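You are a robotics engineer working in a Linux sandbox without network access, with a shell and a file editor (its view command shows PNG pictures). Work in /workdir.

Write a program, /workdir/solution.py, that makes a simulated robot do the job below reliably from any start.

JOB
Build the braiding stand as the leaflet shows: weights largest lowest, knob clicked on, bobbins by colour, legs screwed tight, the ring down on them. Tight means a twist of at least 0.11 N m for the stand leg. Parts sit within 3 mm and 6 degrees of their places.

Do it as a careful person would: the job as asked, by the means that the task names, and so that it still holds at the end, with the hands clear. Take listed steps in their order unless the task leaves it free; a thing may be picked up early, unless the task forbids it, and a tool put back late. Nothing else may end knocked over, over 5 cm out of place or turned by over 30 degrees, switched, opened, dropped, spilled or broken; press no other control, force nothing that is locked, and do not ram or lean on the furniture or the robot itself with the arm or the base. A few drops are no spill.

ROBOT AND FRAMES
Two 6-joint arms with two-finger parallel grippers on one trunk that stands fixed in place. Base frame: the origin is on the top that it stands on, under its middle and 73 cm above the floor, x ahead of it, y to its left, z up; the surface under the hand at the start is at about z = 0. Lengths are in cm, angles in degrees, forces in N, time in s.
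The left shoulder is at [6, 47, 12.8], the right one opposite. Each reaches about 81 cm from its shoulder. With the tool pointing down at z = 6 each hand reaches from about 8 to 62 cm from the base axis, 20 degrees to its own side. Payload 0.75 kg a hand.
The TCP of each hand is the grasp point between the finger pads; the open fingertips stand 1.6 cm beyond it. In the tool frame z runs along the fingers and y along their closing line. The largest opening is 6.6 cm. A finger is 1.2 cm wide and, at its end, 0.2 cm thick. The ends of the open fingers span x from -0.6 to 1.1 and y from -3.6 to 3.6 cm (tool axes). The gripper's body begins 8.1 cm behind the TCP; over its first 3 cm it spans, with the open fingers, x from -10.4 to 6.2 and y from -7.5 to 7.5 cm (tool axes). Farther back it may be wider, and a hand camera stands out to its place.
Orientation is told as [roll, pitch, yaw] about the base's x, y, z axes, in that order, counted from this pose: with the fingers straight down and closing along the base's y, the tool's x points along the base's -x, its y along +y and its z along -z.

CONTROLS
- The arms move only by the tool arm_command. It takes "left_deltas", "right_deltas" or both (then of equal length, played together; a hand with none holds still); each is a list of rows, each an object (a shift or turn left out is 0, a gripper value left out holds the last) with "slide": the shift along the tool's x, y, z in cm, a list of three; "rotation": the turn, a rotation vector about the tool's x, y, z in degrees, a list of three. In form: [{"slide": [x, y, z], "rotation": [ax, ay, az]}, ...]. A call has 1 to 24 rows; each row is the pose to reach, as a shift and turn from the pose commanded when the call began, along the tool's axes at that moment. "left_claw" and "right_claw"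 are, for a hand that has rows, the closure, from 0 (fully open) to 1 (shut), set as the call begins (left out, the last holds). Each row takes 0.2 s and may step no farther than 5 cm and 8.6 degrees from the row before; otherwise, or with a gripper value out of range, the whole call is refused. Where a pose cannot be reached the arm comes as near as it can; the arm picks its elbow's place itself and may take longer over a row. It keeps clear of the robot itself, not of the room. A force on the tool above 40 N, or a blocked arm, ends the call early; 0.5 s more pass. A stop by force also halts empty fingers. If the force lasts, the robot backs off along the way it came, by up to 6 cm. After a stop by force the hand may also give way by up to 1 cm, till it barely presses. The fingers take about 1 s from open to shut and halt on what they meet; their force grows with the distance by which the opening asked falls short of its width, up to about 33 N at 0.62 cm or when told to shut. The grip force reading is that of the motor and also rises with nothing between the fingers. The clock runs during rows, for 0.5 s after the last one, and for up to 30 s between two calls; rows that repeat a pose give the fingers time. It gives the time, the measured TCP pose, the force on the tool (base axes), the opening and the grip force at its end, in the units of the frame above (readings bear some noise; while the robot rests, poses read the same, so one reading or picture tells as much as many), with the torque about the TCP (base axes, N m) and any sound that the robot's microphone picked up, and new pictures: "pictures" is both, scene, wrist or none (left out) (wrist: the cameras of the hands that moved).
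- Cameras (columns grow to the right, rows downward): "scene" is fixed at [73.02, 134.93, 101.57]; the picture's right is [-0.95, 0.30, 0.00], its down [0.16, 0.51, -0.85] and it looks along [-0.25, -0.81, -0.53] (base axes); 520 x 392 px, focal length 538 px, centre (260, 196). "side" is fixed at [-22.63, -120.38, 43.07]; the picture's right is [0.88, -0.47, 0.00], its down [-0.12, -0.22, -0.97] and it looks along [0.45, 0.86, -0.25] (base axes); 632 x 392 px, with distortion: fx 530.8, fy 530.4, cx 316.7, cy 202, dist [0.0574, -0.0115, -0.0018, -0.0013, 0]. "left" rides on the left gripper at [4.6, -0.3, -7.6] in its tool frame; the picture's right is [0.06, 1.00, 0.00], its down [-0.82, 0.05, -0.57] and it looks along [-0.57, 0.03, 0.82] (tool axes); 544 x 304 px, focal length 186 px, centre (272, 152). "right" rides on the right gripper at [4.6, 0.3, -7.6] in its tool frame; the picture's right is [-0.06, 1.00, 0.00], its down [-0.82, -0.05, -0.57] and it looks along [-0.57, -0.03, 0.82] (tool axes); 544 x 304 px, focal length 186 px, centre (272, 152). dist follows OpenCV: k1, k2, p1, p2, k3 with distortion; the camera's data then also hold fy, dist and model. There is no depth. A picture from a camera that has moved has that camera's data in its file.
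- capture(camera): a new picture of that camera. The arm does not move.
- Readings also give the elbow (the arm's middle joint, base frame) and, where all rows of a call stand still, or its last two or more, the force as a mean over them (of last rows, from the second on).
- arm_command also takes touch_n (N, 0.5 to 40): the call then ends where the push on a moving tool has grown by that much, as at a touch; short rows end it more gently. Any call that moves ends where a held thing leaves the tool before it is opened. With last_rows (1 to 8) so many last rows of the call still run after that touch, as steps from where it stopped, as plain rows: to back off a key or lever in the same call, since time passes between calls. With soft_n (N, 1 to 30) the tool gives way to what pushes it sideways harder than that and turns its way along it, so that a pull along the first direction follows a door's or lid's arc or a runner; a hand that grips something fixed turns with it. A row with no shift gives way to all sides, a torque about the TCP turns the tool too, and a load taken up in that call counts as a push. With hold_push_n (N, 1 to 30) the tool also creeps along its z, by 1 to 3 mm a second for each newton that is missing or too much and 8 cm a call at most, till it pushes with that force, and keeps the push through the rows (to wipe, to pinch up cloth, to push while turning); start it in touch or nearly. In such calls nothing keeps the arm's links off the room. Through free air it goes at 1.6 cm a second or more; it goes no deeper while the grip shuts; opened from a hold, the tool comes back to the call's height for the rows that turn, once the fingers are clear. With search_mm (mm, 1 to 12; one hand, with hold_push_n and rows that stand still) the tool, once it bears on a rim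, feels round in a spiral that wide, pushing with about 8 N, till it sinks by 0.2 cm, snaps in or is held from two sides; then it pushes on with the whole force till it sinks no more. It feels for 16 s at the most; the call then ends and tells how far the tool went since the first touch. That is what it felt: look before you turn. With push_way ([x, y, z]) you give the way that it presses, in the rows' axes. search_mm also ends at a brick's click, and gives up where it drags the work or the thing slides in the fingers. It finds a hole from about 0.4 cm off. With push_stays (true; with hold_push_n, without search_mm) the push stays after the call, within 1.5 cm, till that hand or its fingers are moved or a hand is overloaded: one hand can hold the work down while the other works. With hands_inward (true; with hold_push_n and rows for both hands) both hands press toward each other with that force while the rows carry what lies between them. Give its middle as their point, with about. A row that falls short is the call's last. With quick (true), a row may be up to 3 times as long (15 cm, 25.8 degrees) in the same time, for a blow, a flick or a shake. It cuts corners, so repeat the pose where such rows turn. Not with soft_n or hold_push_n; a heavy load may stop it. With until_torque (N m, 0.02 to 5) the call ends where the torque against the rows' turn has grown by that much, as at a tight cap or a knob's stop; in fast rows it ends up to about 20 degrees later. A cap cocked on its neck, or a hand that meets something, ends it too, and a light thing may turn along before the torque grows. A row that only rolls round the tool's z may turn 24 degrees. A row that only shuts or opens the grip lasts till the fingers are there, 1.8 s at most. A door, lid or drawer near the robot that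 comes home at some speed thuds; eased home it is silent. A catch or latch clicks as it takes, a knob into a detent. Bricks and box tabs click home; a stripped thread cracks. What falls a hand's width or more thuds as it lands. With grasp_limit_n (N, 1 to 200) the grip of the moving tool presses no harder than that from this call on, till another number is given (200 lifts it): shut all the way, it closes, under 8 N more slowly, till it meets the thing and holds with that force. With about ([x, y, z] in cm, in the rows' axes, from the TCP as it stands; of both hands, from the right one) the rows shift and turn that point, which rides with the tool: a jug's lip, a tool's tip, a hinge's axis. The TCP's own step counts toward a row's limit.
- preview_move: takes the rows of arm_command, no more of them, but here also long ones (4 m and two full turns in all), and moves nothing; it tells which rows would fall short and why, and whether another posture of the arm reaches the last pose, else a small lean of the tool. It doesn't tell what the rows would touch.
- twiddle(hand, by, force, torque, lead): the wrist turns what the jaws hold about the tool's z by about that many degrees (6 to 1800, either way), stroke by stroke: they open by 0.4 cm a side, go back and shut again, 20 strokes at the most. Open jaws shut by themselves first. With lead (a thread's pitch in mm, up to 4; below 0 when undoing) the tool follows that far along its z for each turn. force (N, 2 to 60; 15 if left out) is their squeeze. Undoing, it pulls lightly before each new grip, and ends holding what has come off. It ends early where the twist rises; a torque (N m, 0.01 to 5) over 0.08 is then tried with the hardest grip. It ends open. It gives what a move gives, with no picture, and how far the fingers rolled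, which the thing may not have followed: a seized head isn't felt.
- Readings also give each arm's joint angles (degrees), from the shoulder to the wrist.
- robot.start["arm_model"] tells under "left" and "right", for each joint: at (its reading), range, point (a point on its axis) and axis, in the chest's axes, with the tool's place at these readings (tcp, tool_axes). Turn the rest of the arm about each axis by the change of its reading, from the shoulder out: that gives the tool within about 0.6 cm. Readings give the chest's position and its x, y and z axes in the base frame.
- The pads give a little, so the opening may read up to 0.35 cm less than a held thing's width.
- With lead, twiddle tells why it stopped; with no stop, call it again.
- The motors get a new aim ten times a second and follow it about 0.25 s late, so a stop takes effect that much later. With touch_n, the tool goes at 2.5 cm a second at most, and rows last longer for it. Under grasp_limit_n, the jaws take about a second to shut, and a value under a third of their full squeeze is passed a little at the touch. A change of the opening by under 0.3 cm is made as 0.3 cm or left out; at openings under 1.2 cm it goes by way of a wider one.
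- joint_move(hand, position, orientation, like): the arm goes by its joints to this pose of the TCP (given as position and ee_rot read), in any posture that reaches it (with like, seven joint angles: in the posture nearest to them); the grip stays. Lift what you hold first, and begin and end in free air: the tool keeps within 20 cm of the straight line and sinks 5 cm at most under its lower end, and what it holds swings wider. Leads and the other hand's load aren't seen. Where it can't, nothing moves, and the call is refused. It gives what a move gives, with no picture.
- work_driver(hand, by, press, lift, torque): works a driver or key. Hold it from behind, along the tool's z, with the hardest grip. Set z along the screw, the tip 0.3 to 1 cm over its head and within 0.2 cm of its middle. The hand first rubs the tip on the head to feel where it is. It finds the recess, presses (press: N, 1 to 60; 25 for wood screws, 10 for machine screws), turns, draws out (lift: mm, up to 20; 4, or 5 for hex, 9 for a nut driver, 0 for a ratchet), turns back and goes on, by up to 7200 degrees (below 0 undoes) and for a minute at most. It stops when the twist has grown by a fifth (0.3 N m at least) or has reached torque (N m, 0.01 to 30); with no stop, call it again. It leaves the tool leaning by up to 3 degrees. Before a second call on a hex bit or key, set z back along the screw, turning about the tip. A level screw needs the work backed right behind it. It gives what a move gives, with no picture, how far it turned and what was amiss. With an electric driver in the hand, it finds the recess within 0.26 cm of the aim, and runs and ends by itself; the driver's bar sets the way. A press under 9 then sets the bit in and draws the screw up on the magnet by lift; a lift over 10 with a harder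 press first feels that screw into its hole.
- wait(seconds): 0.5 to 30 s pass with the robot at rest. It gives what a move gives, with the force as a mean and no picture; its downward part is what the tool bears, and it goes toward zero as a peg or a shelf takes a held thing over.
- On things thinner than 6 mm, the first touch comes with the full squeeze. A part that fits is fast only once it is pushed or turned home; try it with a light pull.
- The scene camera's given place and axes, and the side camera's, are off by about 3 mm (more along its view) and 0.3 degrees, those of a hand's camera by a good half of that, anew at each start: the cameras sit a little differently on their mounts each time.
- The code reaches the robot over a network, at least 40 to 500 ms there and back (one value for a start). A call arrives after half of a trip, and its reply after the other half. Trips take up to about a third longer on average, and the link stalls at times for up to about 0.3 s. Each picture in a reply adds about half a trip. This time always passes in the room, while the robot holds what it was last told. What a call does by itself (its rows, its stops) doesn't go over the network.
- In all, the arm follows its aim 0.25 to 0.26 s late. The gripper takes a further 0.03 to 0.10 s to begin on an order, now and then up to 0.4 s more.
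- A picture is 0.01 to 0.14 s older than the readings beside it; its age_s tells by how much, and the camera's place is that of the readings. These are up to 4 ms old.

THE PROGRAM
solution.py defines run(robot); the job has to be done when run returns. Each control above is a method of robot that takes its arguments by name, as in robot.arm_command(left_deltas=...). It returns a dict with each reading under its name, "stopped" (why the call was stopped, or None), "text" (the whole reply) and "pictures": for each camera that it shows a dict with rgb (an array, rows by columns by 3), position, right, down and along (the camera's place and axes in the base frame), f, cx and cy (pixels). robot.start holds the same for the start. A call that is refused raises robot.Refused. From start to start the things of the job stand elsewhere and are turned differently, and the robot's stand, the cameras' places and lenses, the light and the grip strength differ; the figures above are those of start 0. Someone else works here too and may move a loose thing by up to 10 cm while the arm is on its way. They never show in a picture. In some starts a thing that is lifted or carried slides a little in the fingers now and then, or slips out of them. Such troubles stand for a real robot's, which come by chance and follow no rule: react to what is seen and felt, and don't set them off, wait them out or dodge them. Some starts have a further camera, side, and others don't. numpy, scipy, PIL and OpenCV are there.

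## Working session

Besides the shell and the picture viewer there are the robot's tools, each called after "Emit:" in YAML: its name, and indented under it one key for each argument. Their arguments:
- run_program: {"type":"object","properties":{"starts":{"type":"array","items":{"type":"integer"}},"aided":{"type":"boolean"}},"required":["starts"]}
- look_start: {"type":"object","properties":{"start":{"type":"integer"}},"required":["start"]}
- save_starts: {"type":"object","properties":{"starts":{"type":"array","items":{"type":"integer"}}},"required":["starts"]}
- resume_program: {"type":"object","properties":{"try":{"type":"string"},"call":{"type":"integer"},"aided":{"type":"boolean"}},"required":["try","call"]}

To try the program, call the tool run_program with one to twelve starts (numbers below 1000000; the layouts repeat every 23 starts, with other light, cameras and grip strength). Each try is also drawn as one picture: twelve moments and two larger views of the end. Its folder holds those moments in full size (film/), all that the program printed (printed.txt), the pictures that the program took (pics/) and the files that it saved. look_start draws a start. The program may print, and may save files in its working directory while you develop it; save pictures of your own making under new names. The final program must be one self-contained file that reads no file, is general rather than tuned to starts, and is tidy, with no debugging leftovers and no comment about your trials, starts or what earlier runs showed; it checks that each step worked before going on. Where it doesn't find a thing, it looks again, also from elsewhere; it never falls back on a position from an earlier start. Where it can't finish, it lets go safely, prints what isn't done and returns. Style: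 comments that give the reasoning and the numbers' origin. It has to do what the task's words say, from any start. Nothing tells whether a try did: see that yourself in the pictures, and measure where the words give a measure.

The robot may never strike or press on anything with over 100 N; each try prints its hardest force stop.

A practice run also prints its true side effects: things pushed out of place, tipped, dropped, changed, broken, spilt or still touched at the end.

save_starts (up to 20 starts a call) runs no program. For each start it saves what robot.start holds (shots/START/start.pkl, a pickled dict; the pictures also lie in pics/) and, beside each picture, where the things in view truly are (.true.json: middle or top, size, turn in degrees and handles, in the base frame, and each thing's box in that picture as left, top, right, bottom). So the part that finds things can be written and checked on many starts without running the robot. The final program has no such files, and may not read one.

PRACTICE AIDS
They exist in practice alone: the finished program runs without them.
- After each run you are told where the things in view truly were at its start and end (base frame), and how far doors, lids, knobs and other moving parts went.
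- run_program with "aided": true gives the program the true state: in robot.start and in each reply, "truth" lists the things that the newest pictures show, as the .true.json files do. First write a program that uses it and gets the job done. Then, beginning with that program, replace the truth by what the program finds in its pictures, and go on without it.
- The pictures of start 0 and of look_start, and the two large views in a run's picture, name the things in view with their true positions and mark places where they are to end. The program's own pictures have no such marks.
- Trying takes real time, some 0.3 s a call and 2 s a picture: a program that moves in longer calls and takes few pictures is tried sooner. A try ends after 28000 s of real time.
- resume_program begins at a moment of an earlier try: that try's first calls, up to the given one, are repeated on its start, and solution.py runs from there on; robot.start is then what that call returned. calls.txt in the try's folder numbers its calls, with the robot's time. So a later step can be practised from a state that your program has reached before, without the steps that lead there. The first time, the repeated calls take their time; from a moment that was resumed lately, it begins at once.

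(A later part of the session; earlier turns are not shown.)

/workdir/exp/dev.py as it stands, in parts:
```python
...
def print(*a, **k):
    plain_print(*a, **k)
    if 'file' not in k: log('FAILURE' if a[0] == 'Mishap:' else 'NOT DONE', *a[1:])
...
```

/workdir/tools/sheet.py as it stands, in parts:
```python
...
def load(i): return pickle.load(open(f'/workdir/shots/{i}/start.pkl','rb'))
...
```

View /workdir/view/a.png

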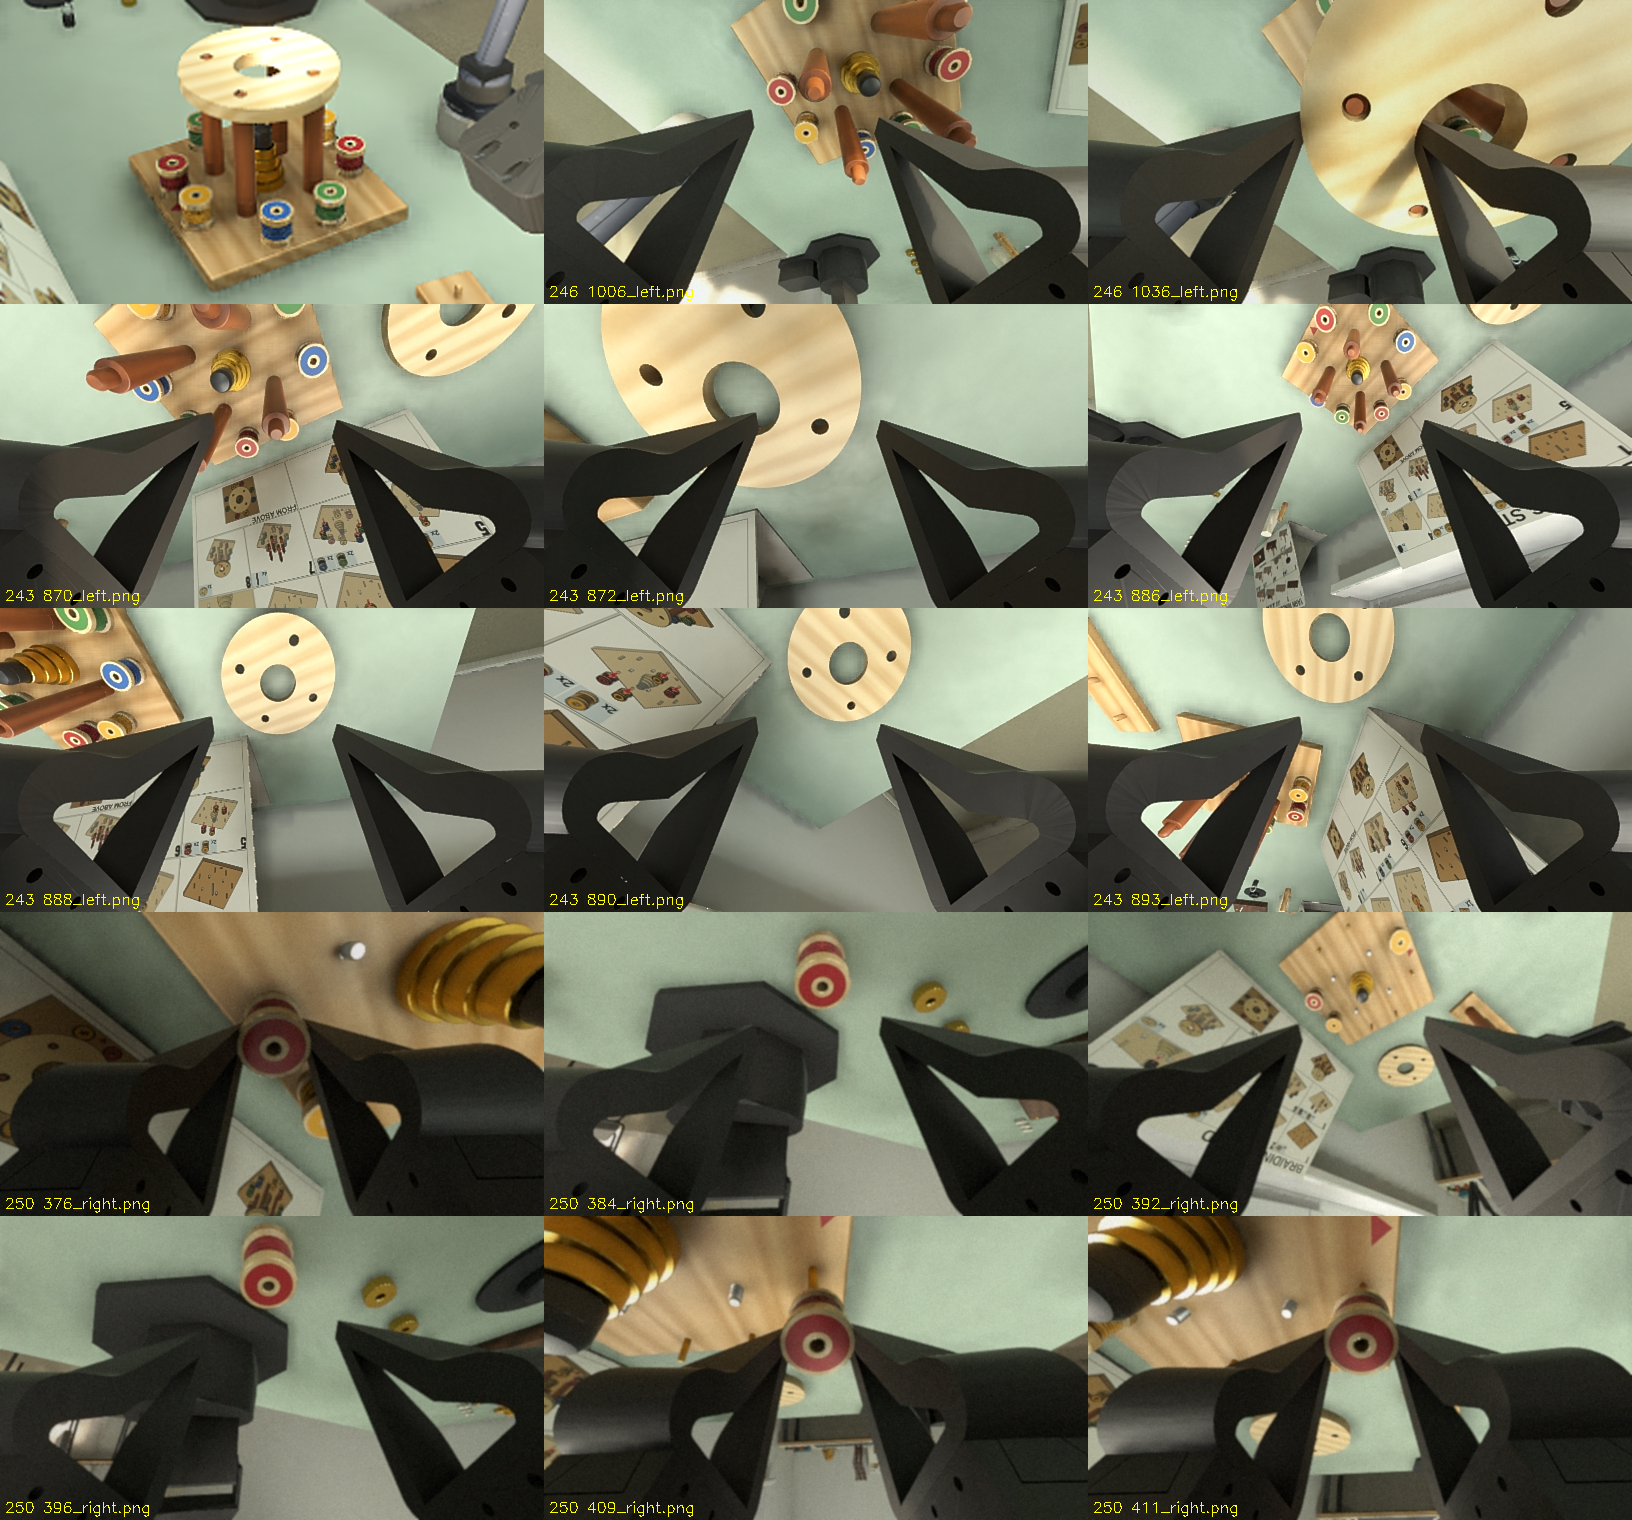

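Emit:
run_program:
  starts: [254,257,258,263,266,269,270,273,274,281,286,290]

```text
start 254: the program ran to its end; ended at 1516 s after 866 calls; force stops 0; side effects: none; picture: runs/056_start254/film.png
truly, at the start (base frame, cm): braiding stand base middle [32.8, -0.6, 4.1], turned -93.0 degrees; largest counterweight middle [44.3, -42.6, 0.6], turned -160.0 degrees; large counterweight middle [13.1, -27.7, 0.6], turned 28.0 degrees; small counterweight middle [38.6, -19.0, 0.6], turned 79.0 degrees; smallest counterweight middle [47.3, -31.1, 0.6], turned 140.0 degrees; braiding bobbin middle [41.9, -26.9, 1.8], turned -81.0 degrees; braiding bobbin middle [25.3, -43.6, 1.8], turned 114.0 degrees; braiding bobbin middle [25.7, -18.6, 1.8], turned -17.0 degrees; braiding bobbin middle [34.3, -31.7, 1.8], turned -115.0 degrees; braiding bobbin middle [32.3, -38.0, 1.8], turned 38.0 degrees; braiding bobbin middle [16.1, -21.1, 1.8], turned -99.0 degrees; braiding bobbin middle [27.2, -26.5, 1.8], turned -75.0 degrees; braiding bobbin middle [31.8, -20.1, 1.8], turned 72.0 degrees; top ring middle [37.0, 28.4, 0.8], turned -105.0 degrees; weight knob middle [59.1, -32.8, 1.1], turned 48.0 degrees; stand leg middle [20.6, 35.6, 8.7], turned -100.0 degrees
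truly, at the end (base frame, cm): braiding stand base middle [32.5, -0.4, 4.1], turned -91.0 degrees; largest counterweight middle [32.5, -0.4, 2.8], turned -79.0 degrees; large counterweight middle [32.5, -0.5, 4.0], turned 28.0 degrees; small counterweight middle [32.5, -0.5, 5.2], turned 107.0 degrees; smallest counterweight middle [32.5, -0.4, 6.4], turned -142.0 degrees; braiding bobbin middle [41.6, -3.8, 4.0], turned -55.0 degrees; braiding bobbin middle [23.4, 2.9, 4.0], turned 126.0 degrees; braiding bobbin middle [23.2, -3.3, 4.0], turned 51.0 degrees; braiding bobbin middle [41.8, 2.4, 4.0], turned -114.0 degrees; braiding bobbin middle [35.9, 8.7, 4.0], turned 80.0 degrees; braiding bobbin middle [29.2, -9.5, 4.0], turned -143.0 degrees; braiding bobbin middle [29.7, 8.9, 4.0], turned -38.0 degrees; braiding bobbin middle [35.4, -9.6, 4.0], turned 80.0 degrees; top ring middle [32.6, -0.5, 16.0], turned -91.0 degrees; weight knob middle [32.5, -0.4, 8.2], turned -46.0 degrees; stand leg middle [36.4, -4.5, 9.5], turned -47.0 degrees

start 257: the program ran to its end; ended at 1521 s after 890 calls; force stops 0; side effects: none; picture: runs/056_start257/film.png
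truly, at the start (base frame, cm): braiding stand base middle [32.5, 4.8, 4.1], turned -92.0 degrees; largest counterweight middle [49.0, -22.3, 0.6], turned -76.0 degrees; large counterweight middle [37.7, -22.1, 0.6], turned -8.0 degrees; small counterweight middle [33.9, -28.8, 0.6], turned -128.0 degrees; smallest counterweight middle [20.5, -27.6, 0.6], turned -175.0 degrees; braiding bobbin middle [34.0, -15.8, 1.8], turned -63.0 degrees; braiding bobbin middle [12.2, -26.2, 1.8], turned 0.0 degrees; braiding bobbin middle [16.5, -10.4, 1.8], turned -153.0 degrees; braiding bobbin middle [29.0, -21.4, 1.8], turned -89.0 degrees; braiding bobbin middle [38.8, -38.2, 1.8], turned 120.0 degrees; braiding bobbin middle [13.9, -19.2, 1.8], turned -71.0 degrees; braiding bobbin middle [29.3, -39.7, 1.8], turned -56.0 degrees; braiding bobbin middle [22.7, -16.8, 1.8], turned -81.0 degrees; top ring middle [31.7, 28.5, 0.8], turned -89.0 degrees; weight knob middle [56.1, -20.9, 1.1], turned -65.0 degrees; stand leg middle [11.3, 28.2, 8.7], turned -79.0 degrees
truly, at the end (base frame, cm): braiding stand base middle [32.7, 4.4, 4.1], turned -92.0 degrees; largest counterweight middle [32.6, 4.4, 2.8], turned -94.0 degrees; smallest counterweight middle [32.7, 4.5, 6.4], turned 168.0 degrees; braiding bobbin middle [23.6, 7.7, 4.0], turned -24.0 degrees; braiding bobbin middle [41.7, 1.1, 4.0], turned -9.0 degrees; braiding bobbin middle [41.9, 7.2, 4.0], turned -125.0 degrees; braiding bobbin middle [23.4, 1.5, 4.0], turned -61.0 degrees; braiding bobbin middle [29.3, -4.7, 4.0], turned 122.0 degrees; braiding bobbin middle [36.0, 13.5, 4.0], turned 17.0 degrees; braiding bobbin middle [35.5, -4.8, 4.0], turned -9.0 degrees; braiding bobbin middle [29.8, 13.7,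 4.0], turned -84.0 degrees; top ring middle [32.7, 4.4, 16.0], turned -92.0 degrees; weight knob middle [32.7, 4.4, 8.2], turned -112.0 degrees; stand leg middle [36.6, 0.3, 9.5], turned -125.0 degrees; stand leg middle [36.8, 8.3, 9.5], turned -52.0 degrees; stand leg middle [28.8, 8.5, 9.5], turned -51.0 degrees
Mishap: the base is not where it was

start 258: the program ran to its end; ended at 1790 s after 941 calls; force stops 0; side effects: none; picture: runs/056_start258/film.png
truly, at the start (base frame, cm): braiding stand base middle [20.4, 8.6, 4.1], turned -3.0 degrees; largest counterweight middle [8.8, -16.9, 0.6], turned -161.0 degrees; large counterweight middle [40.7, 6.6, 0.6], turned -98.0 degrees; small counterweight middle [11.1, -30.9, 0.6], turned -91.0 degrees; smallest counterweight middle [62.9, -17.0, 0.6], turned 141.0 degrees; braiding bobbin middle [39.4, -7.4, 1.8], turned -91.0 degrees; braiding bobbin middle [34.2, -25.9, 1.8], turned 74.0 degrees; braiding bobbin middle [26.1, -11.6, 1.8], turned -111.0 degrees; braiding bobbin middle [46.7, -17.1, 1.8], turned -78.0 degrees; braiding bobbin middle [41.5, -25.0, 1.8], turned 179.0 degrees; braiding bobbin middle [19.3, -9.9, 1.8], turned -149.0 degrees; braiding bobbin middle [32.0, -15.3, 1.8], turned 160.0 degrees; braiding bobbin middle [33.1, -7.6, 1.8], turned -98.0 degrees; top ring middle [36.0, 32.9, 0.8], turned -82.0 degrees; weight knob middle [41.9, -16.8, 1.1], turned -86.0 degrees; stand leg middle [21.2, 41.8, 8.7], turned -94.0 degrees
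truly, at the end (base frame, cm): braiding stand base middle [20.5, 9.6, 4.1], turned 1.0 degrees; largest counterweight middle [20.5, 9.6, 2.8], turned -160.0 degrees; large counterweight middle [20.5, 9.7, 4.0], turned -122.0 degrees; small counterweight middle [20.5, 9.7, 5.2], turned 47.0 degrees; braiding bobbin middle [23.5, 18.9, 4.0], turned 175.0 degrees; braiding bobbin middle [17.6, 0.3, 4.0], turned 76.0 degrees; braiding bobbin middle [17.3, 18.8, 4.0], turned -65.0 degrees; braiding bobbin middle [23.7, 0.5, 4.0], turned -62.0 degrees; braiding bobbin middle [29.8, 6.7, 4.0], turned -126.0 degrees; braiding bobbin middle [11.2, 12.5, 4.0], turned -141.0 degrees; braiding bobbin middle [11.4, 6.3, 4.0], turned -126.0 degrees; braiding bobbin middle [29.6, 12.9, 4.0], turned -97.0 degrees; top ring middle [20.5, 9.6, 16.0], turned -88.0 degrees; weight knob middle [20.5, 9.6, 8.2], turned -8.0 degrees; stand leg middle [16.5, 13.6, 9.5], turned -167.0 degrees; stand leg middle [24.5, 13.7, 9.5], turned -77.0 degrees
Mishap: the left arm was stopped: stopped in row 5 (left hand): the held thing left the tool; the commanded pose is now the measured one

start 263: the program ran to its end; ended at 1636 s after 933 calls; force stops 0; side effects: none; picture: runs/056_start263/film.png
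truly, at the start (base frame, cm): braiding stand base middle [35.7, 10.2, 4.1], turned -92.0 degrees; largest counterweight middle [41.6, -20.0, 0.6], turned -153.0 degrees; large counterweight middle [15.4, 6.2, 0.6], turned 108.0 degrees; small counterweight middle [9.9, -17.8, 0.6], turned -87.0 degrees; smallest counterweight middle [41.5, -12.2, 0.6], turned 47.0 degrees; braiding bobbin middle [33.1, -19.0, 1.8], turned 52.0 degrees; braiding bobbin middle [18.5, -32.8, 1.8], turned -23.0 degrees; braiding bobbin middle [14.6, -9.2, 1.8], turned 119.0 degrees; braiding bobbin middle [38.8, -29.7, 1.8], turned 89.0 degrees; braiding bobbin middle [46.1, -38.7, 1.8], turned -125.0 degrees; braiding bobbin middle [25.7, -20.0, 1.8], turned -75.0 degrees; braiding bobbin middle [18.5, -22.8, 1.8], turned 178.0 degrees; braiding bobbin middle [23.6, -7.7, 1.8], turned 13.0 degrees; top ring middle [37.4, 35.1, 0.8], turned -76.0 degrees; weight knob middle [49.4, -16.6, 1.1], turned -125.0 degrees; stand leg middle [9.4, 32.4, 8.7], turned -69.0 degrees
truly, at the end (base frame, cm): braiding stand base middle [35.8, 10.1, 4.1], turned -93.0 degrees; largest counterweight middle [35.8, 10.2, 2.8], turned -96.0 degrees; large counterweight middle [35.8, 10.1, 4.0], turned 106.0 degrees; small counterweight middle [35.9, 10.1, 5.2], turned -45.0 degrees; smallest counterweight middle [35.8, 10.1, 6.4], turned 89.0 degrees; braiding bobbin middle [44.9, 6.5, 4.0], turned 89.0 degrees; braiding bobbin middle [26.8, 13.7, 4.0], turned 95.0 degrees; braiding bobbin middle [45.2, 12.7, 4.0], turned 169.0 degrees; braiding bobbin middle [26.5, 7.5, 4.0], turned 132.0 degrees; braiding bobbin middle [39.4, 19.1, 4.0], turned -102.0 degrees; braiding bobbin middle [32.3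, 1.1, 4.0], turned -107.0 degrees; braiding bobbin middle [38.5, 0.8, 4.0], turned 173.0 degrees; braiding bobbin middle [33.2, 19.4, 4.0], turned 39.0 degrees; top ring middle [35.9, 10.1, 16.0], turned -93.0 degrees; weight knob middle [35.8, 10.1, 8.2], turned -84.0 degrees; stand leg middle [31.7, 6.3, 9.5], turned -37.0 degrees
Mishap: the red bobbin sits askew in the fingers
Mishap: the red bobbin sits askew in the fingers

start 266: the program ran to its end; ended at 1677 s after 879 calls; force stops 0; side effects: none; picture: runs/056_start266/film.png
truly, at the start (base frame, cm): braiding stand base middle [35.2, 9.2, 4.1], turned -89.0 degrees; largest counterweight middle [41.7, -28.7, 0.6], turned -106.0 degrees; large counterweight middle [6.6, -23.6, 0.6], turned 114.0 degrees; small counterweight middle [49.2, -24.0, 0.6], turned -118.0 degrees; smallest counterweight middle [44.4, -9.4, 0.6], turned -161.0 degrees; braiding bobbin middle [51.6, -17.0, 1.8], turned 17.0 degrees; braiding bobbin middle [13.7, -29.6, 1.8], turned -25.0 degrees; braiding bobbin middle [11.2, 2.8, 1.8], turned -12.0 degrees; braiding bobbin middle [28.1, -27.6, 1.8], turned 82.0 degrees; braiding bobbin middle [43.2, -39.5, 1.8], turned -170.0 degrees; braiding bobbin middle [34.0, -20.0, 1.8], turned 46.0 degrees; braiding bobbin middle [12.4, -17.3, 1.8], turned -86.0 degrees; braiding bobbin middle [29.8, -10.8, 1.8], turned 29.0 degrees; top ring middle [40.4, 36.0, 0.8], turned -83.0 degrees; weight knob middle [54.5, -29.6, 1.1], turned -100.0 degrees; stand leg middle [10.7, 32.8, 8.7], turned -74.0 degrees
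truly, at the end (base frame, cm): braiding stand base middle [35.2, 9.0, 4.1], turned -89.0 degrees; largest counterweight middle [35.2, 9.0, 2.8], turned -104.0 degrees; large counterweight middle [35.2, 9.1, 4.0], turned 132.0 degrees; small counterweight middle [35.2, 9.0, 5.2], turned -103.0 degrees; smallest counterweight middle [35.2, 9.0, 6.4], turned -146.0 degrees; braiding bobbin middle [44.4, 6.0, 4.0], turned 37.0 degrees; braiding bobbin middle [26.0, 12.0, 4.0], turned 98.0 degrees; braiding bobbin middle [44.4, 12.3, 4.0], turned 137.0 degrees; braiding bobbin middle [26.0, 5.8, 4.0], turned 108.0 degrees; braiding bobbin middle [38.2, 18.3, 4.0], turned -125.0 degrees; braiding bobbin middle [32.3, -0.2, 4.0], turned 32.0 degrees; braiding bobbin middle [38.5, -0.2, 4.0], turned -96.0 degrees; braiding bobbin middle [32.0, 18.2, 4.0], turned 46.0 degrees; top ring middle [35.2, 9.0, 16.0], turned -90.0 degrees; weight knob middle [35.2, 9.0, 8.2], turned -54.0 degrees; stand leg middle [39.3, 5.1, 9.5], turned -59.0 degrees
Mishap: the base is not where it was

start 269: the program ran to its end; ended at 1428 s after 838 calls; force stops 0; side effects: none; picture: runs/056_start269/film.png
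truly, at the start (base frame, cm): braiding stand base middle [29.0, -1.4, 4.1], turned 85.0 degrees; largest counterweight middle [42.7, -32.3, 0.6], turned -86.0 degrees; large counterweight middle [19.9, -46.9, 0.6], turned 70.0 degrees; small counterweight middle [43.2, -18.8, 0.6], turned -121.0 degrees; smallest counterweight middle [41.4, -46.2, 0.6], turned 90.0 degrees; braiding bobbin middle [31.9, -24.5, 1.8], turned -83.0 degrees; braiding bobbin middle [27.0, -42.4, 1.8], turned 95.0 degrees; braiding bobbin middle [21.1, -20.2, 1.8], turned -88.0 degrees; braiding bobbin middle [32.4, -34.4, 1.8], turned -124.0 degrees; braiding bobbin middle [35.4, -46.7, 1.8], turned -123.0 degrees; braiding bobbin middle [3.8, -17.0, 1.8], turned 101.0 degrees; braiding bobbin middle [19.4, -32.8, 1.8], turned -97.0 degrees; braiding bobbin middle [32.3, -18.1, 1.8], turned -89.0 degrees; top ring middle [41.1, 26.4, 0.8], turned -88.0 degrees; weight knob middle [36.3, -40.5, 1.1], turned -92.0 degrees; stand leg middle [23.0, 37.8, 8.7], turned -99.0 degrees
truly, at the end (base frame, cm): braiding stand base middle [28.7, -1.9, 4.1], turned 87.0 degrees; largest counterweight middle [28.7, -1.9, 2.8], turned -17.0 degrees; large counterweight middle [28.7, -1.9, 4.0], turned 51.0 degrees; small counterweight middle [28.7, -1.9, 5.2], turned -98.0 degrees; smallest counterweight middle [28.7, -1.9, 6.4], turned 146.0 degrees; braiding bobbin middle [19.7, 1.7, 4.0], turned -89.0 degrees; braiding bobbin middle [37.7, -5.6, 4.0], turned 125.0 degrees; braiding bobbin middle [38.0, 0.6, 4.0], turned -101.0 degrees; braiding bobbin middle [19.4, -4.5, 4.0], turned -86.0 degrees; braiding bobbin middle [32.3, 7.0, 4.0], turned -26.0 degrees; braiding bobbin middle [25.0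, -10.9, 4.0], turned 67.0 degrees; braiding bobbin middle [31.2, -11.3, 4.0], turned -102.0 degrees; braiding bobbin middle [26.2, 7.4, 4.0], turned -63.0 degrees; top ring middle [28.7, -2.0, 16.0], turned 177.0 degrees; weight knob middle [28.7, -1.9, 8.2], turned -125.0 degrees; stand leg middle [32.4, -6.2, 9.5], turned -118.0 degrees
Mishap: the right arm fell short of a pose

start 270: the program ran to its end; ended at 1456 s after 819 calls; force stops 0; side effects: none; picture: runs/056_start270/film.png
truly, at the start (base frame, cm): braiding stand base middle [26.4, 5.1, 4.1], turned -84.0 degrees; largest counterweight middle [8.9, -26.1, 0.6], turned 110.0 degrees; large counterweight middle [59.7, -25.0, 0.6], turned 150.0 degrees; small counterweight middle [41.1, -23.9, 0.6], turned 81.0 degrees; smallest counterweight middle [8.6, -9.3, 0.6], turned 102.0 degrees; braiding bobbin middle [35.1, -21.0, 1.8], turned -95.0 degrees; braiding bobbin middle [19.5, -36.3, 1.8], turned 148.0 degrees; braiding bobbin middle [17.5, -14.4, 1.8], turned 149.0 degrees; braiding bobbin middle [46.2, -17.7, 1.8], turned 137.0 degrees; braiding bobbin middle [46.8, -43.1, 1.8], turned -30.0 degrees; braiding bobbin middle [28.2, -16.9, 1.8], turned -118.0 degrees; braiding bobbin middle [35.1, -30.3, 1.8], turned -147.0 degrees; braiding bobbin middle [38.7, -11.9, 1.8], turned -78.0 degrees; top ring middle [40.4, 32.0, 0.8], turned -99.0 degrees; weight knob middle [50.2, -31.7, 1.1], turned 179.0 degrees; stand leg middle [25.9, 40.8, 8.7], turned -92.0 degrees
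truly, at the end (base frame, cm): braiding stand base middle [26.6, 5.1, 4.1], turned -83.0 degrees; largest counterweight middle [26.6, 5.1, 2.8], turned 116.0 degrees; large counterweight middle [26.6, 5.1, 4.0], turned -160.0 degrees; small counterweight middle [26.6, 5.1, 5.2], turned 176.0 degrees; smallest counterweight middle [26.7, 5.1, 6.4], turned 108.0 degrees; braiding bobbin middle [36.1, 3.1, 4.0], turned -91.0 degrees; braiding bobbin middle [17.1, 7.0, 4.0], turned -161.0 degrees; braiding bobbin middle [35.4, 9.2, 4.0], turned 170.0 degrees; braiding bobbin middle [17.9, 1.0, 4.0], turned 151.0 degrees; braiding bobbin middle [24.6, -4.4, 4.0], turned -34.0 degrees; braiding bobbin middle [28.7, 14.5, 4.0], turned -110.0 degrees; braiding bobbin middle [30.8, -3.7, 4.0], turned -111.0 degrees; braiding bobbin middle [22.5, 13.8, 4.0], turned -27.0 degrees; top ring middle [26.7, 5.0, 16.0], turned -173.0 degrees; weight knob middle [26.6, 5.1, 8.2], turned -129.0 degrees; stand leg middle [22.2, 8.6, 9.5], turned -158.0 degrees

start 273: the program ran to its end; ended at 1463 s after 831 calls; force stops 0; side effects: none; picture: runs/056_start273/film.png
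truly, at the start (base frame, cm): braiding stand base middle [33.4, -2.1, 4.1], turned -93.0 degrees; largest counterweight middle [45.3, -25.5, 0.6], turned -155.0 degrees; large counterweight middle [40.6, -43.9, 0.6], turned 169.0 degrees; small counterweight middle [59.7, -38.5, 0.6], turned 4.0 degrees; smallest counterweight middle [26.4, -36.7, 0.6], turned 99.0 degrees; braiding bobbin middle [41.1, -18.2, 1.8], turned -75.0 degrees; braiding bobbin middle [20.3, -45.0, 1.8], turned 109.0 degrees; braiding bobbin middle [17.1, -10.0, 1.8], turned -91.0 degrees; braiding bobbin middle [30.5, -26.4, 1.8], turned 122.0 degrees; braiding bobbin middle [37.0, -37.7, 1.8], turned -19.0 degrees; braiding bobbin middle [13.8, -23.9, 1.8], turned 178.0 degrees; braiding bobbin middle [5.5, -28.1, 1.8], turned -29.0 degrees; braiding bobbin middle [35.1, -18.9, 1.8], turned -14.0 degrees; top ring middle [37.0, 25.7, 0.8], turned -41.0 degrees; weight knob middle [43.4, -38.1, 1.1], turned -87.0 degrees; stand leg middle [11.1, 32.4, 8.7], turned -69.0 degrees
truly, at the end (base frame, cm): braiding stand base middle [33.2, -2.7, 4.1], turned -93.0 degrees; largest counterweight middle [33.2, -2.7, 2.8], turned -52.0 degrees; large counterweight middle [33.1, -2.7, 4.0], turned -89.0 degrees; small counterweight middle [33.2, -2.7, 5.2], turned -87.0 degrees; smallest counterweight middle [33.2, -2.6, 6.4], turned 131.0 degrees; braiding bobbin middle [42.2, -6.3, 4.0], turned -56.0 degrees; braiding bobbin middle [24.2, 0.8, 4.0], turned -25.0 degrees; braiding bobbin middle [42.5, 0.0, 4.0], turned -116.0 degrees; braiding bobbin middle [23.9, -5.4, 4.0], turned 166.0 degrees; braiding bobbin middle [29.7, -11.7, 4.0], turned -17.0 degrees; braiding bobbin middle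 [36.7, 6.4, 4.0], turned 160.0 degrees; braiding bobbin middle [35.8, -12.0, 4.0], turned -73.0 degrees; braiding bobbin middle [30.6, 6.7, 4.0], turned -12.0 degrees; top ring middle [33.2, -2.7, 16.0], turned -3.0 degrees; weight knob middle [33.2, -2.7, 8.2], turned -45.0 degrees; stand leg middle [29.0, -6.5, 9.5], turned -42.0 degrees
Mishap: the right arm fell short of a pose

start 274: the program ran to its end; ended at 1515 s after 794 calls; force stops 0; side effects: none; picture: runs/056_start274/film.png
truly, at the start (base frame, cm): braiding stand base middle [24.4, -1.3, 4.1], turned 7.0 degrees; largest counterweight middle [28.1, -45.6, 0.6], turned 88.0 degrees; large counterweight middle [39.4, -46.4, 0.6], turned 158.0 degrees; small counterweight middle [54.0, -39.8, 0.6], turned -139.0 degrees; smallest counterweight middle [46.5, -12.5, 0.6], turned -87.0 degrees; braiding bobbin middle [35.6, -18.6, 1.8], turned -173.0 degrees; braiding bobbin middle [24.8, -37.6, 1.8], turned 20.0 degrees; braiding bobbin middle [14.5, -19.1, 1.8], turned 32.0 degrees; braiding bobbin middle [45.4, -21.2, 1.8], turned -89.0 degrees; braiding bobbin middle [36.2, -31.5, 1.8], turned -109.0 degrees; braiding bobbin middle [29.1, -26.9, 1.8], turned 106.0 degrees; braiding bobbin middle [7.4, -29.7, 1.8], turned 23.0 degrees; braiding bobbin middle [28.4, -20.4, 1.8], turned -94.0 degrees; top ring middle [37.6, 29.5, 0.8], turned -55.0 degrees; weight knob middle [48.2, -34.4, 1.1], turned -102.0 degrees; stand leg middle [7.7, 30.7, 8.7], turned -51.0 degrees
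truly, at the end (base frame, cm): braiding stand base middle [24.1, -1.8, 4.1], turned 8.0 degrees; largest counterweight middle [24.1, -1.8, 2.8], turned 154.0 degrees; large counterweight middle [24.1, -1.8, 4.0], turned -119.0 degrees; small counterweight middle [24.1, -1.8, 5.2], turned -70.0 degrees; smallest counterweight middle [24.1, -1.9, 6.4], turned -78.0 degrees; braiding bobbin middle [25.9, 7.8, 4.0], turned -179.0 degrees; braiding bobbin middle [22.4, -11.4, 4.0], turned 15.0 degrees; braiding bobbin middle [19.7, 6.9, 4.0], turned 25.0 degrees; braiding bobbin middle [28.6, -10.5, 4.0], turned -18.0 degrees; braiding bobbin middle [33.7, -3.6, 4.0], turned -74.0 degrees; braiding bobbin middle [14.6, -0.1, 4.0], turned 137.0 degrees; braiding bobbin middle [15.5, -6.2, 4.0], turned 62.0 degrees; braiding bobbin middle [32.8, 2.6, 4.0], turned -99.0 degrees; top ring middle [24.1, -1.9, 16.0], turned -82.0 degrees; weight knob middle [24.1, -1.8, 8.2], turned -44.0 degrees; stand leg middle [28.7, -5.2, 9.5], turned -28.0 degrees

start 281: the program ran to its end; ended at 1709 s after 852 calls; force stops 0; side effects: none; picture: runs/056_start281/film.png
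truly, at the start (base frame, cm): braiding stand base middle [20.4, 8.6, 4.1], turned -3.0 degrees; largest counterweight middle [8.8, -16.9, 0.6], turned -161.0 degrees; large counterweight middle [40.7, 6.6, 0.6], turned -98.0 degrees; small counterweight middle [11.1, -30.9, 0.6], turned -91.0 degrees; smallest counterweight middle [62.9, -17.0, 0.6], turned 141.0 degrees; braiding bobbin middle [39.4, -7.4, 1.8], turned -91.0 degrees; braiding bobbin middle [34.2, -25.9, 1.8], turned 74.0 degrees; braiding bobbin middle [26.1, -11.6, 1.8], turned -111.0 degrees; braiding bobbin middle [46.7, -17.1, 1.8], turned -78.0 degrees; braiding bobbin middle [41.5, -25.0, 1.8], turned 179.0 degrees; braiding bobbin middle [19.3, -9.9, 1.8], turned -149.0 degrees; braiding bobbin middle [32.0, -15.3, 1.8], turned 160.0 degrees; braiding bobbin middle [33.1, -7.6, 1.8], turned -98.0 degrees; top ring middle [36.0, 32.9, 0.8], turned -82.0 degrees; weight knob middle [41.9, -16.8, 1.1], turned -86.0 degrees; stand leg middle [21.2, 41.8, 8.7], turned -95.0 degrees
truly, at the end (base frame, cm): braiding stand base middle [20.3, 8.6, 4.1], turned -2.0 degrees; largest counterweight middle [20.3, 8.6, 2.8], turned -161.0 degrees; large counterweight middle [20.3, 8.7, 4.0], turned -128.0 degrees; small counterweight middle [20.2, 8.6, 5.2], turned 148.0 degrees; braiding bobbin middle [23.6, 17.8, 4.0], turned 175.0 degrees; braiding bobbin middle [16.9, -0.5, 4.0], turned 75.0 degrees; braiding bobbin middle [17.4, 17.9, 4.0], turned -67.0 degrees; braiding bobbin middle [23.1, -0.6, 4.0], turned -86.0 degrees; braiding bobbin middle [29.4, 5.3, 4.0], turned -130.0 degrees; braiding bobbin middle [11.2, 12.0, 4.0], turned -144.0 degrees; braiding bobbin middle [11.0, 5.8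, 4.0], turned -128.0 degrees; braiding bobbin middle [29.5, 11.5, 4.0], turned -98.0 degrees; top ring middle [20.3, 8.6, 16.0], turned -91.0 degrees; weight knob middle [20.3, 8.6, 8.2], turned -11.0 degrees; stand leg middle [16.4, 12.7, 9.5], turned -171.0 degrees; stand leg middle [24.4, 12.5, 9.5], turned -65.0 degrees

start 286: the program ran to its end; ended at 1475 s after 875 calls; force stops 0; side effects: none; picture: runs/056_start286/film.png
truly, at the start (base frame, cm): braiding stand base middle [35.7, 10.2, 4.1], turned -92.0 degrees; largest counterweight middle [41.5, -20.0, 0.6], turned -153.0 degrees; large counterweight middle [15.4, 6.2, 0.6], turned 108.0 degrees; small counterweight middle [9.9, -17.8, 0.6], turned -87.0 degrees; smallest counterweight middle [41.5, -12.2, 0.6], turned 47.0 degrees; braiding bobbin middle [33.1, -19.0, 1.8], turned 52.0 degrees; braiding bobbin middle [18.5, -32.8, 1.8], turned -23.0 degrees; braiding bobbin middle [14.6, -9.2, 1.8], turned 119.0 degrees; braiding bobbin middle [38.8, -29.7, 1.8], turned 89.0 degrees; braiding bobbin middle [46.1, -38.7, 1.8], turned -125.0 degrees; braiding bobbin middle [25.7, -20.0, 1.8], turned -75.0 degrees; braiding bobbin middle [18.5, -22.8, 1.8], turned 178.0 degrees; braiding bobbin middle [23.6, -7.7, 1.8], turned 13.0 degrees; top ring middle [37.4, 35.0, 0.8], turned -76.0 degrees; weight knob middle [49.4, -16.6, 1.1], turned -125.0 degrees; stand leg middle [9.4, 32.4, 8.7], turned -69.0 degrees
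truly, at the end (base frame, cm): braiding stand base middle [35.4, 10.5, 4.1], turned -92.0 degrees; largest counterweight middle [35.4, 10.5, 2.8], turned -118.0 degrees; large counterweight middle [35.3, 10.5, 4.0], turned 113.0 degrees; small counterweight middle [35.4, 10.5, 5.2], turned -45.0 degrees; smallest counterweight middle [35.4, 10.5, 6.4], turned 89.0 degrees; braiding bobbin middle [44.4, 6.9, 4.0], turned 110.0 degrees; braiding bobbin middle [26.3, 13.9, 4.0], turned -101.0 degrees; braiding bobbin middle [44.7, 13.2, 4.0], turned 169.0 degrees; braiding bobbin middle [26.1, 7.7, 4.0], turned 132.0 degrees; braiding bobbin middle [31.9, 1.4, 4.0], turned -159.0 degrees; braiding bobbin middle [38.8, 19.5, 4.0], turned -32.0 degrees; braiding bobbin middle [38.0, 1.2, 4.0], turned 170.0 degrees; braiding bobbin middle [32.7, 19.8, 4.0], turned 39.0 degrees; top ring middle [35.4, 10.5, 16.0], turned -93.0 degrees; weight knob middle [35.4, 10.5, 8.2], turned -83.0 degrees; stand leg middle [39.2, 6.3, 9.5], turned -53.0 degrees

start 290: the program ran to its end; ended at 1572 s after 836 calls; force stops 0; side effects: none; picture: runs/056_start290/film.png
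truly, at the start (base frame, cm): braiding stand base middle [32.7, 10.0, 4.1], turned -88.0 degrees; largest counterweight middle [9.4, -17.1, 0.6], turned 8.0 degrees; large counterweight middle [60.2, -24.2, 0.6], turned 103.0 degrees; small counterweight middle [44.0, -10.4, 0.6], turned -32.0 degrees; smallest counterweight middle [25.2, -33.7, 0.6], turned -46.0 degrees; braiding bobbin middle [24.9, -12.1, 1.8], turned 87.0 degrees; braiding bobbin middle [18.5, -27.0, 1.8], turned 77.0 degrees; braiding bobbin middle [9.8, -1.0, 1.8], turned -117.0 degrees; braiding bobbin middle [33.4, -14.9, 1.8], turned -71.0 degrees; braiding bobbin middle [45.1, -29.6, 1.8], turned -118.0 degrees; braiding bobbin middle [19.5, -18.8, 1.8], turned 113.0 degrees; braiding bobbin middle [32.3, -27.6, 1.8], turned -110.0 degrees; braiding bobbin middle [22.1, -6.4, 1.8], turned -125.0 degrees; top ring middle [37.4, 34.6, 0.8], turned -74.0 degrees; weight knob middle [50.5, -17.8, 1.1], turned 118.0 degrees; stand leg middle [22.2, 43.1, 8.7], turned -73.0 degrees
truly, at the end (base frame, cm): braiding stand base middle [32.9, 9.8, 4.1], turned -88.0 degrees; largest counterweight middle [32.9, 9.8, 2.8], turned 10.0 degrees; large counterweight middle [32.8, 9.8, 4.0], turned 104.0 degrees; small counterweight middle [32.9, 9.8, 5.2], turned -16.0 degrees; smallest counterweight middle [32.9, 9.8, 6.4], turned 30.0 degrees; braiding bobbin middle [42.2, 7.0, 4.0], turned 84.0 degrees; braiding bobbin middle [23.6, 12.6, 4.0], turned 138.0 degrees; braiding bobbin middle [42.0, 13.1, 4.0], turned 23.0 degrees; braiding bobbin middle [23.8, 6.4, 4.0], turned -34.0 degrees; braiding bobbin middle [30.0, 0.5, 4.0], turned -126.0 degrees; braiding bobbin middle [35.7, 19.0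, 4.0], turned -153.0 degrees; braiding bobbin middle [36.2, 0.7, 4.0], turned -78.0 degrees; braiding bobbin middle [29.5, 18.9, 4.0], turned -97.0 degrees; top ring middle [33.0, 9.7, 16.0], turned -88.0 degrees; weight knob middle [32.9, 9.8, 8.2], turned 150.0 degrees; stand leg middle [28.8, 13.6, 9.5], turned -117.0 degrees
```

```bash
cd /workdir && python3 - <<'E'
import glob,json,cv2,numpy as np
def num(p): return int(p.split('/')[-1].split('_')[0])
def pics(d): return sorted(glob.glob(d+'/pics/*.png'),key=num)
def z(f): return json.load(open(f[:-4]+'.json'))['position'][2]
def lab(f,s=''):
    im=cv2.resize(cv2.imread(f),(408,228),interpolation=cv2.INTER_AREA); cv2.putText(im,s+' '+f.split('/')[-1],(4,220),0,.45,(0,255,255),1); return im
ims=[]
for d in sorted(glob.glob('runs/056_*')):
    f=pics(d)
    k=max(k for k in range(len(f)-16,len(f)) if z(f[k])<20 and z(f[k-1])>23)   # the close look at the ring; before it, the stand
    ims.append(lab(f[k-1],d[-3:]))
for s in ('258','263'):
    f=pics('runs/056_start'+s)
    hi=[k for k,x in enumerate(f) if num(x)>85 and z(x)>38]
    print(s,[f[k].split('/')[-1] for k in hi])
    k=hi[0]; ims+=[lab(x,s) for x in (f[k-2:k+6] if s=='258' else f[k-2:k+6])]
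cv2.imwrite('/workdir/view/a.png',np.vstack([np.hstack(ims[i:i+4]) for i in range(0,len(ims),4)]))
E
cmp solution.py final_053.py && cmp solution.py runs/056_start290/solution.py && echo same
```

```text
258 ['140_left.png']
263 ['416_right.png', '420_right.png']
same
```

View /workdir/view/a.png

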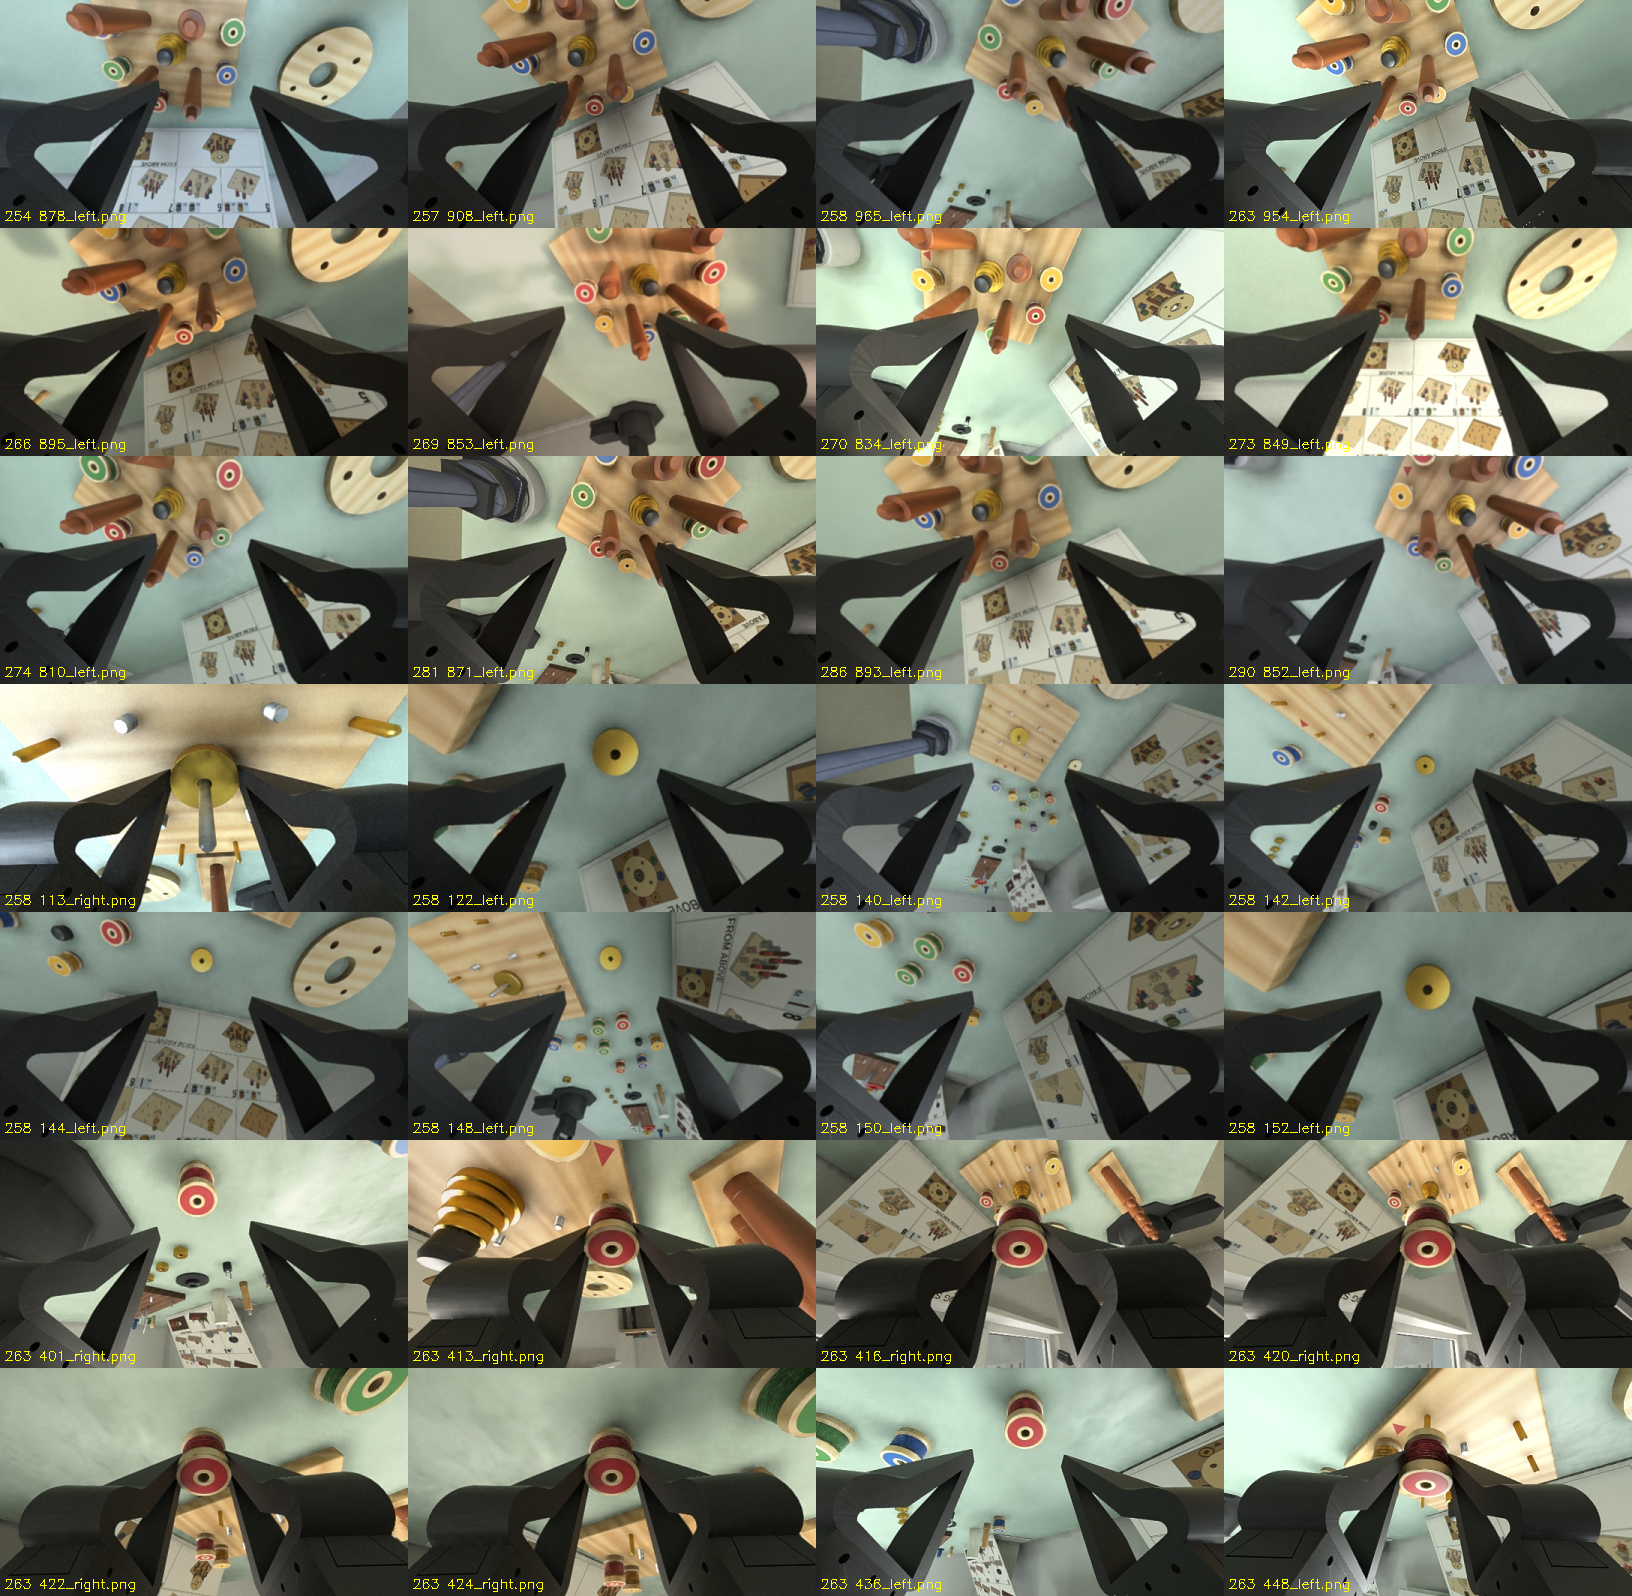

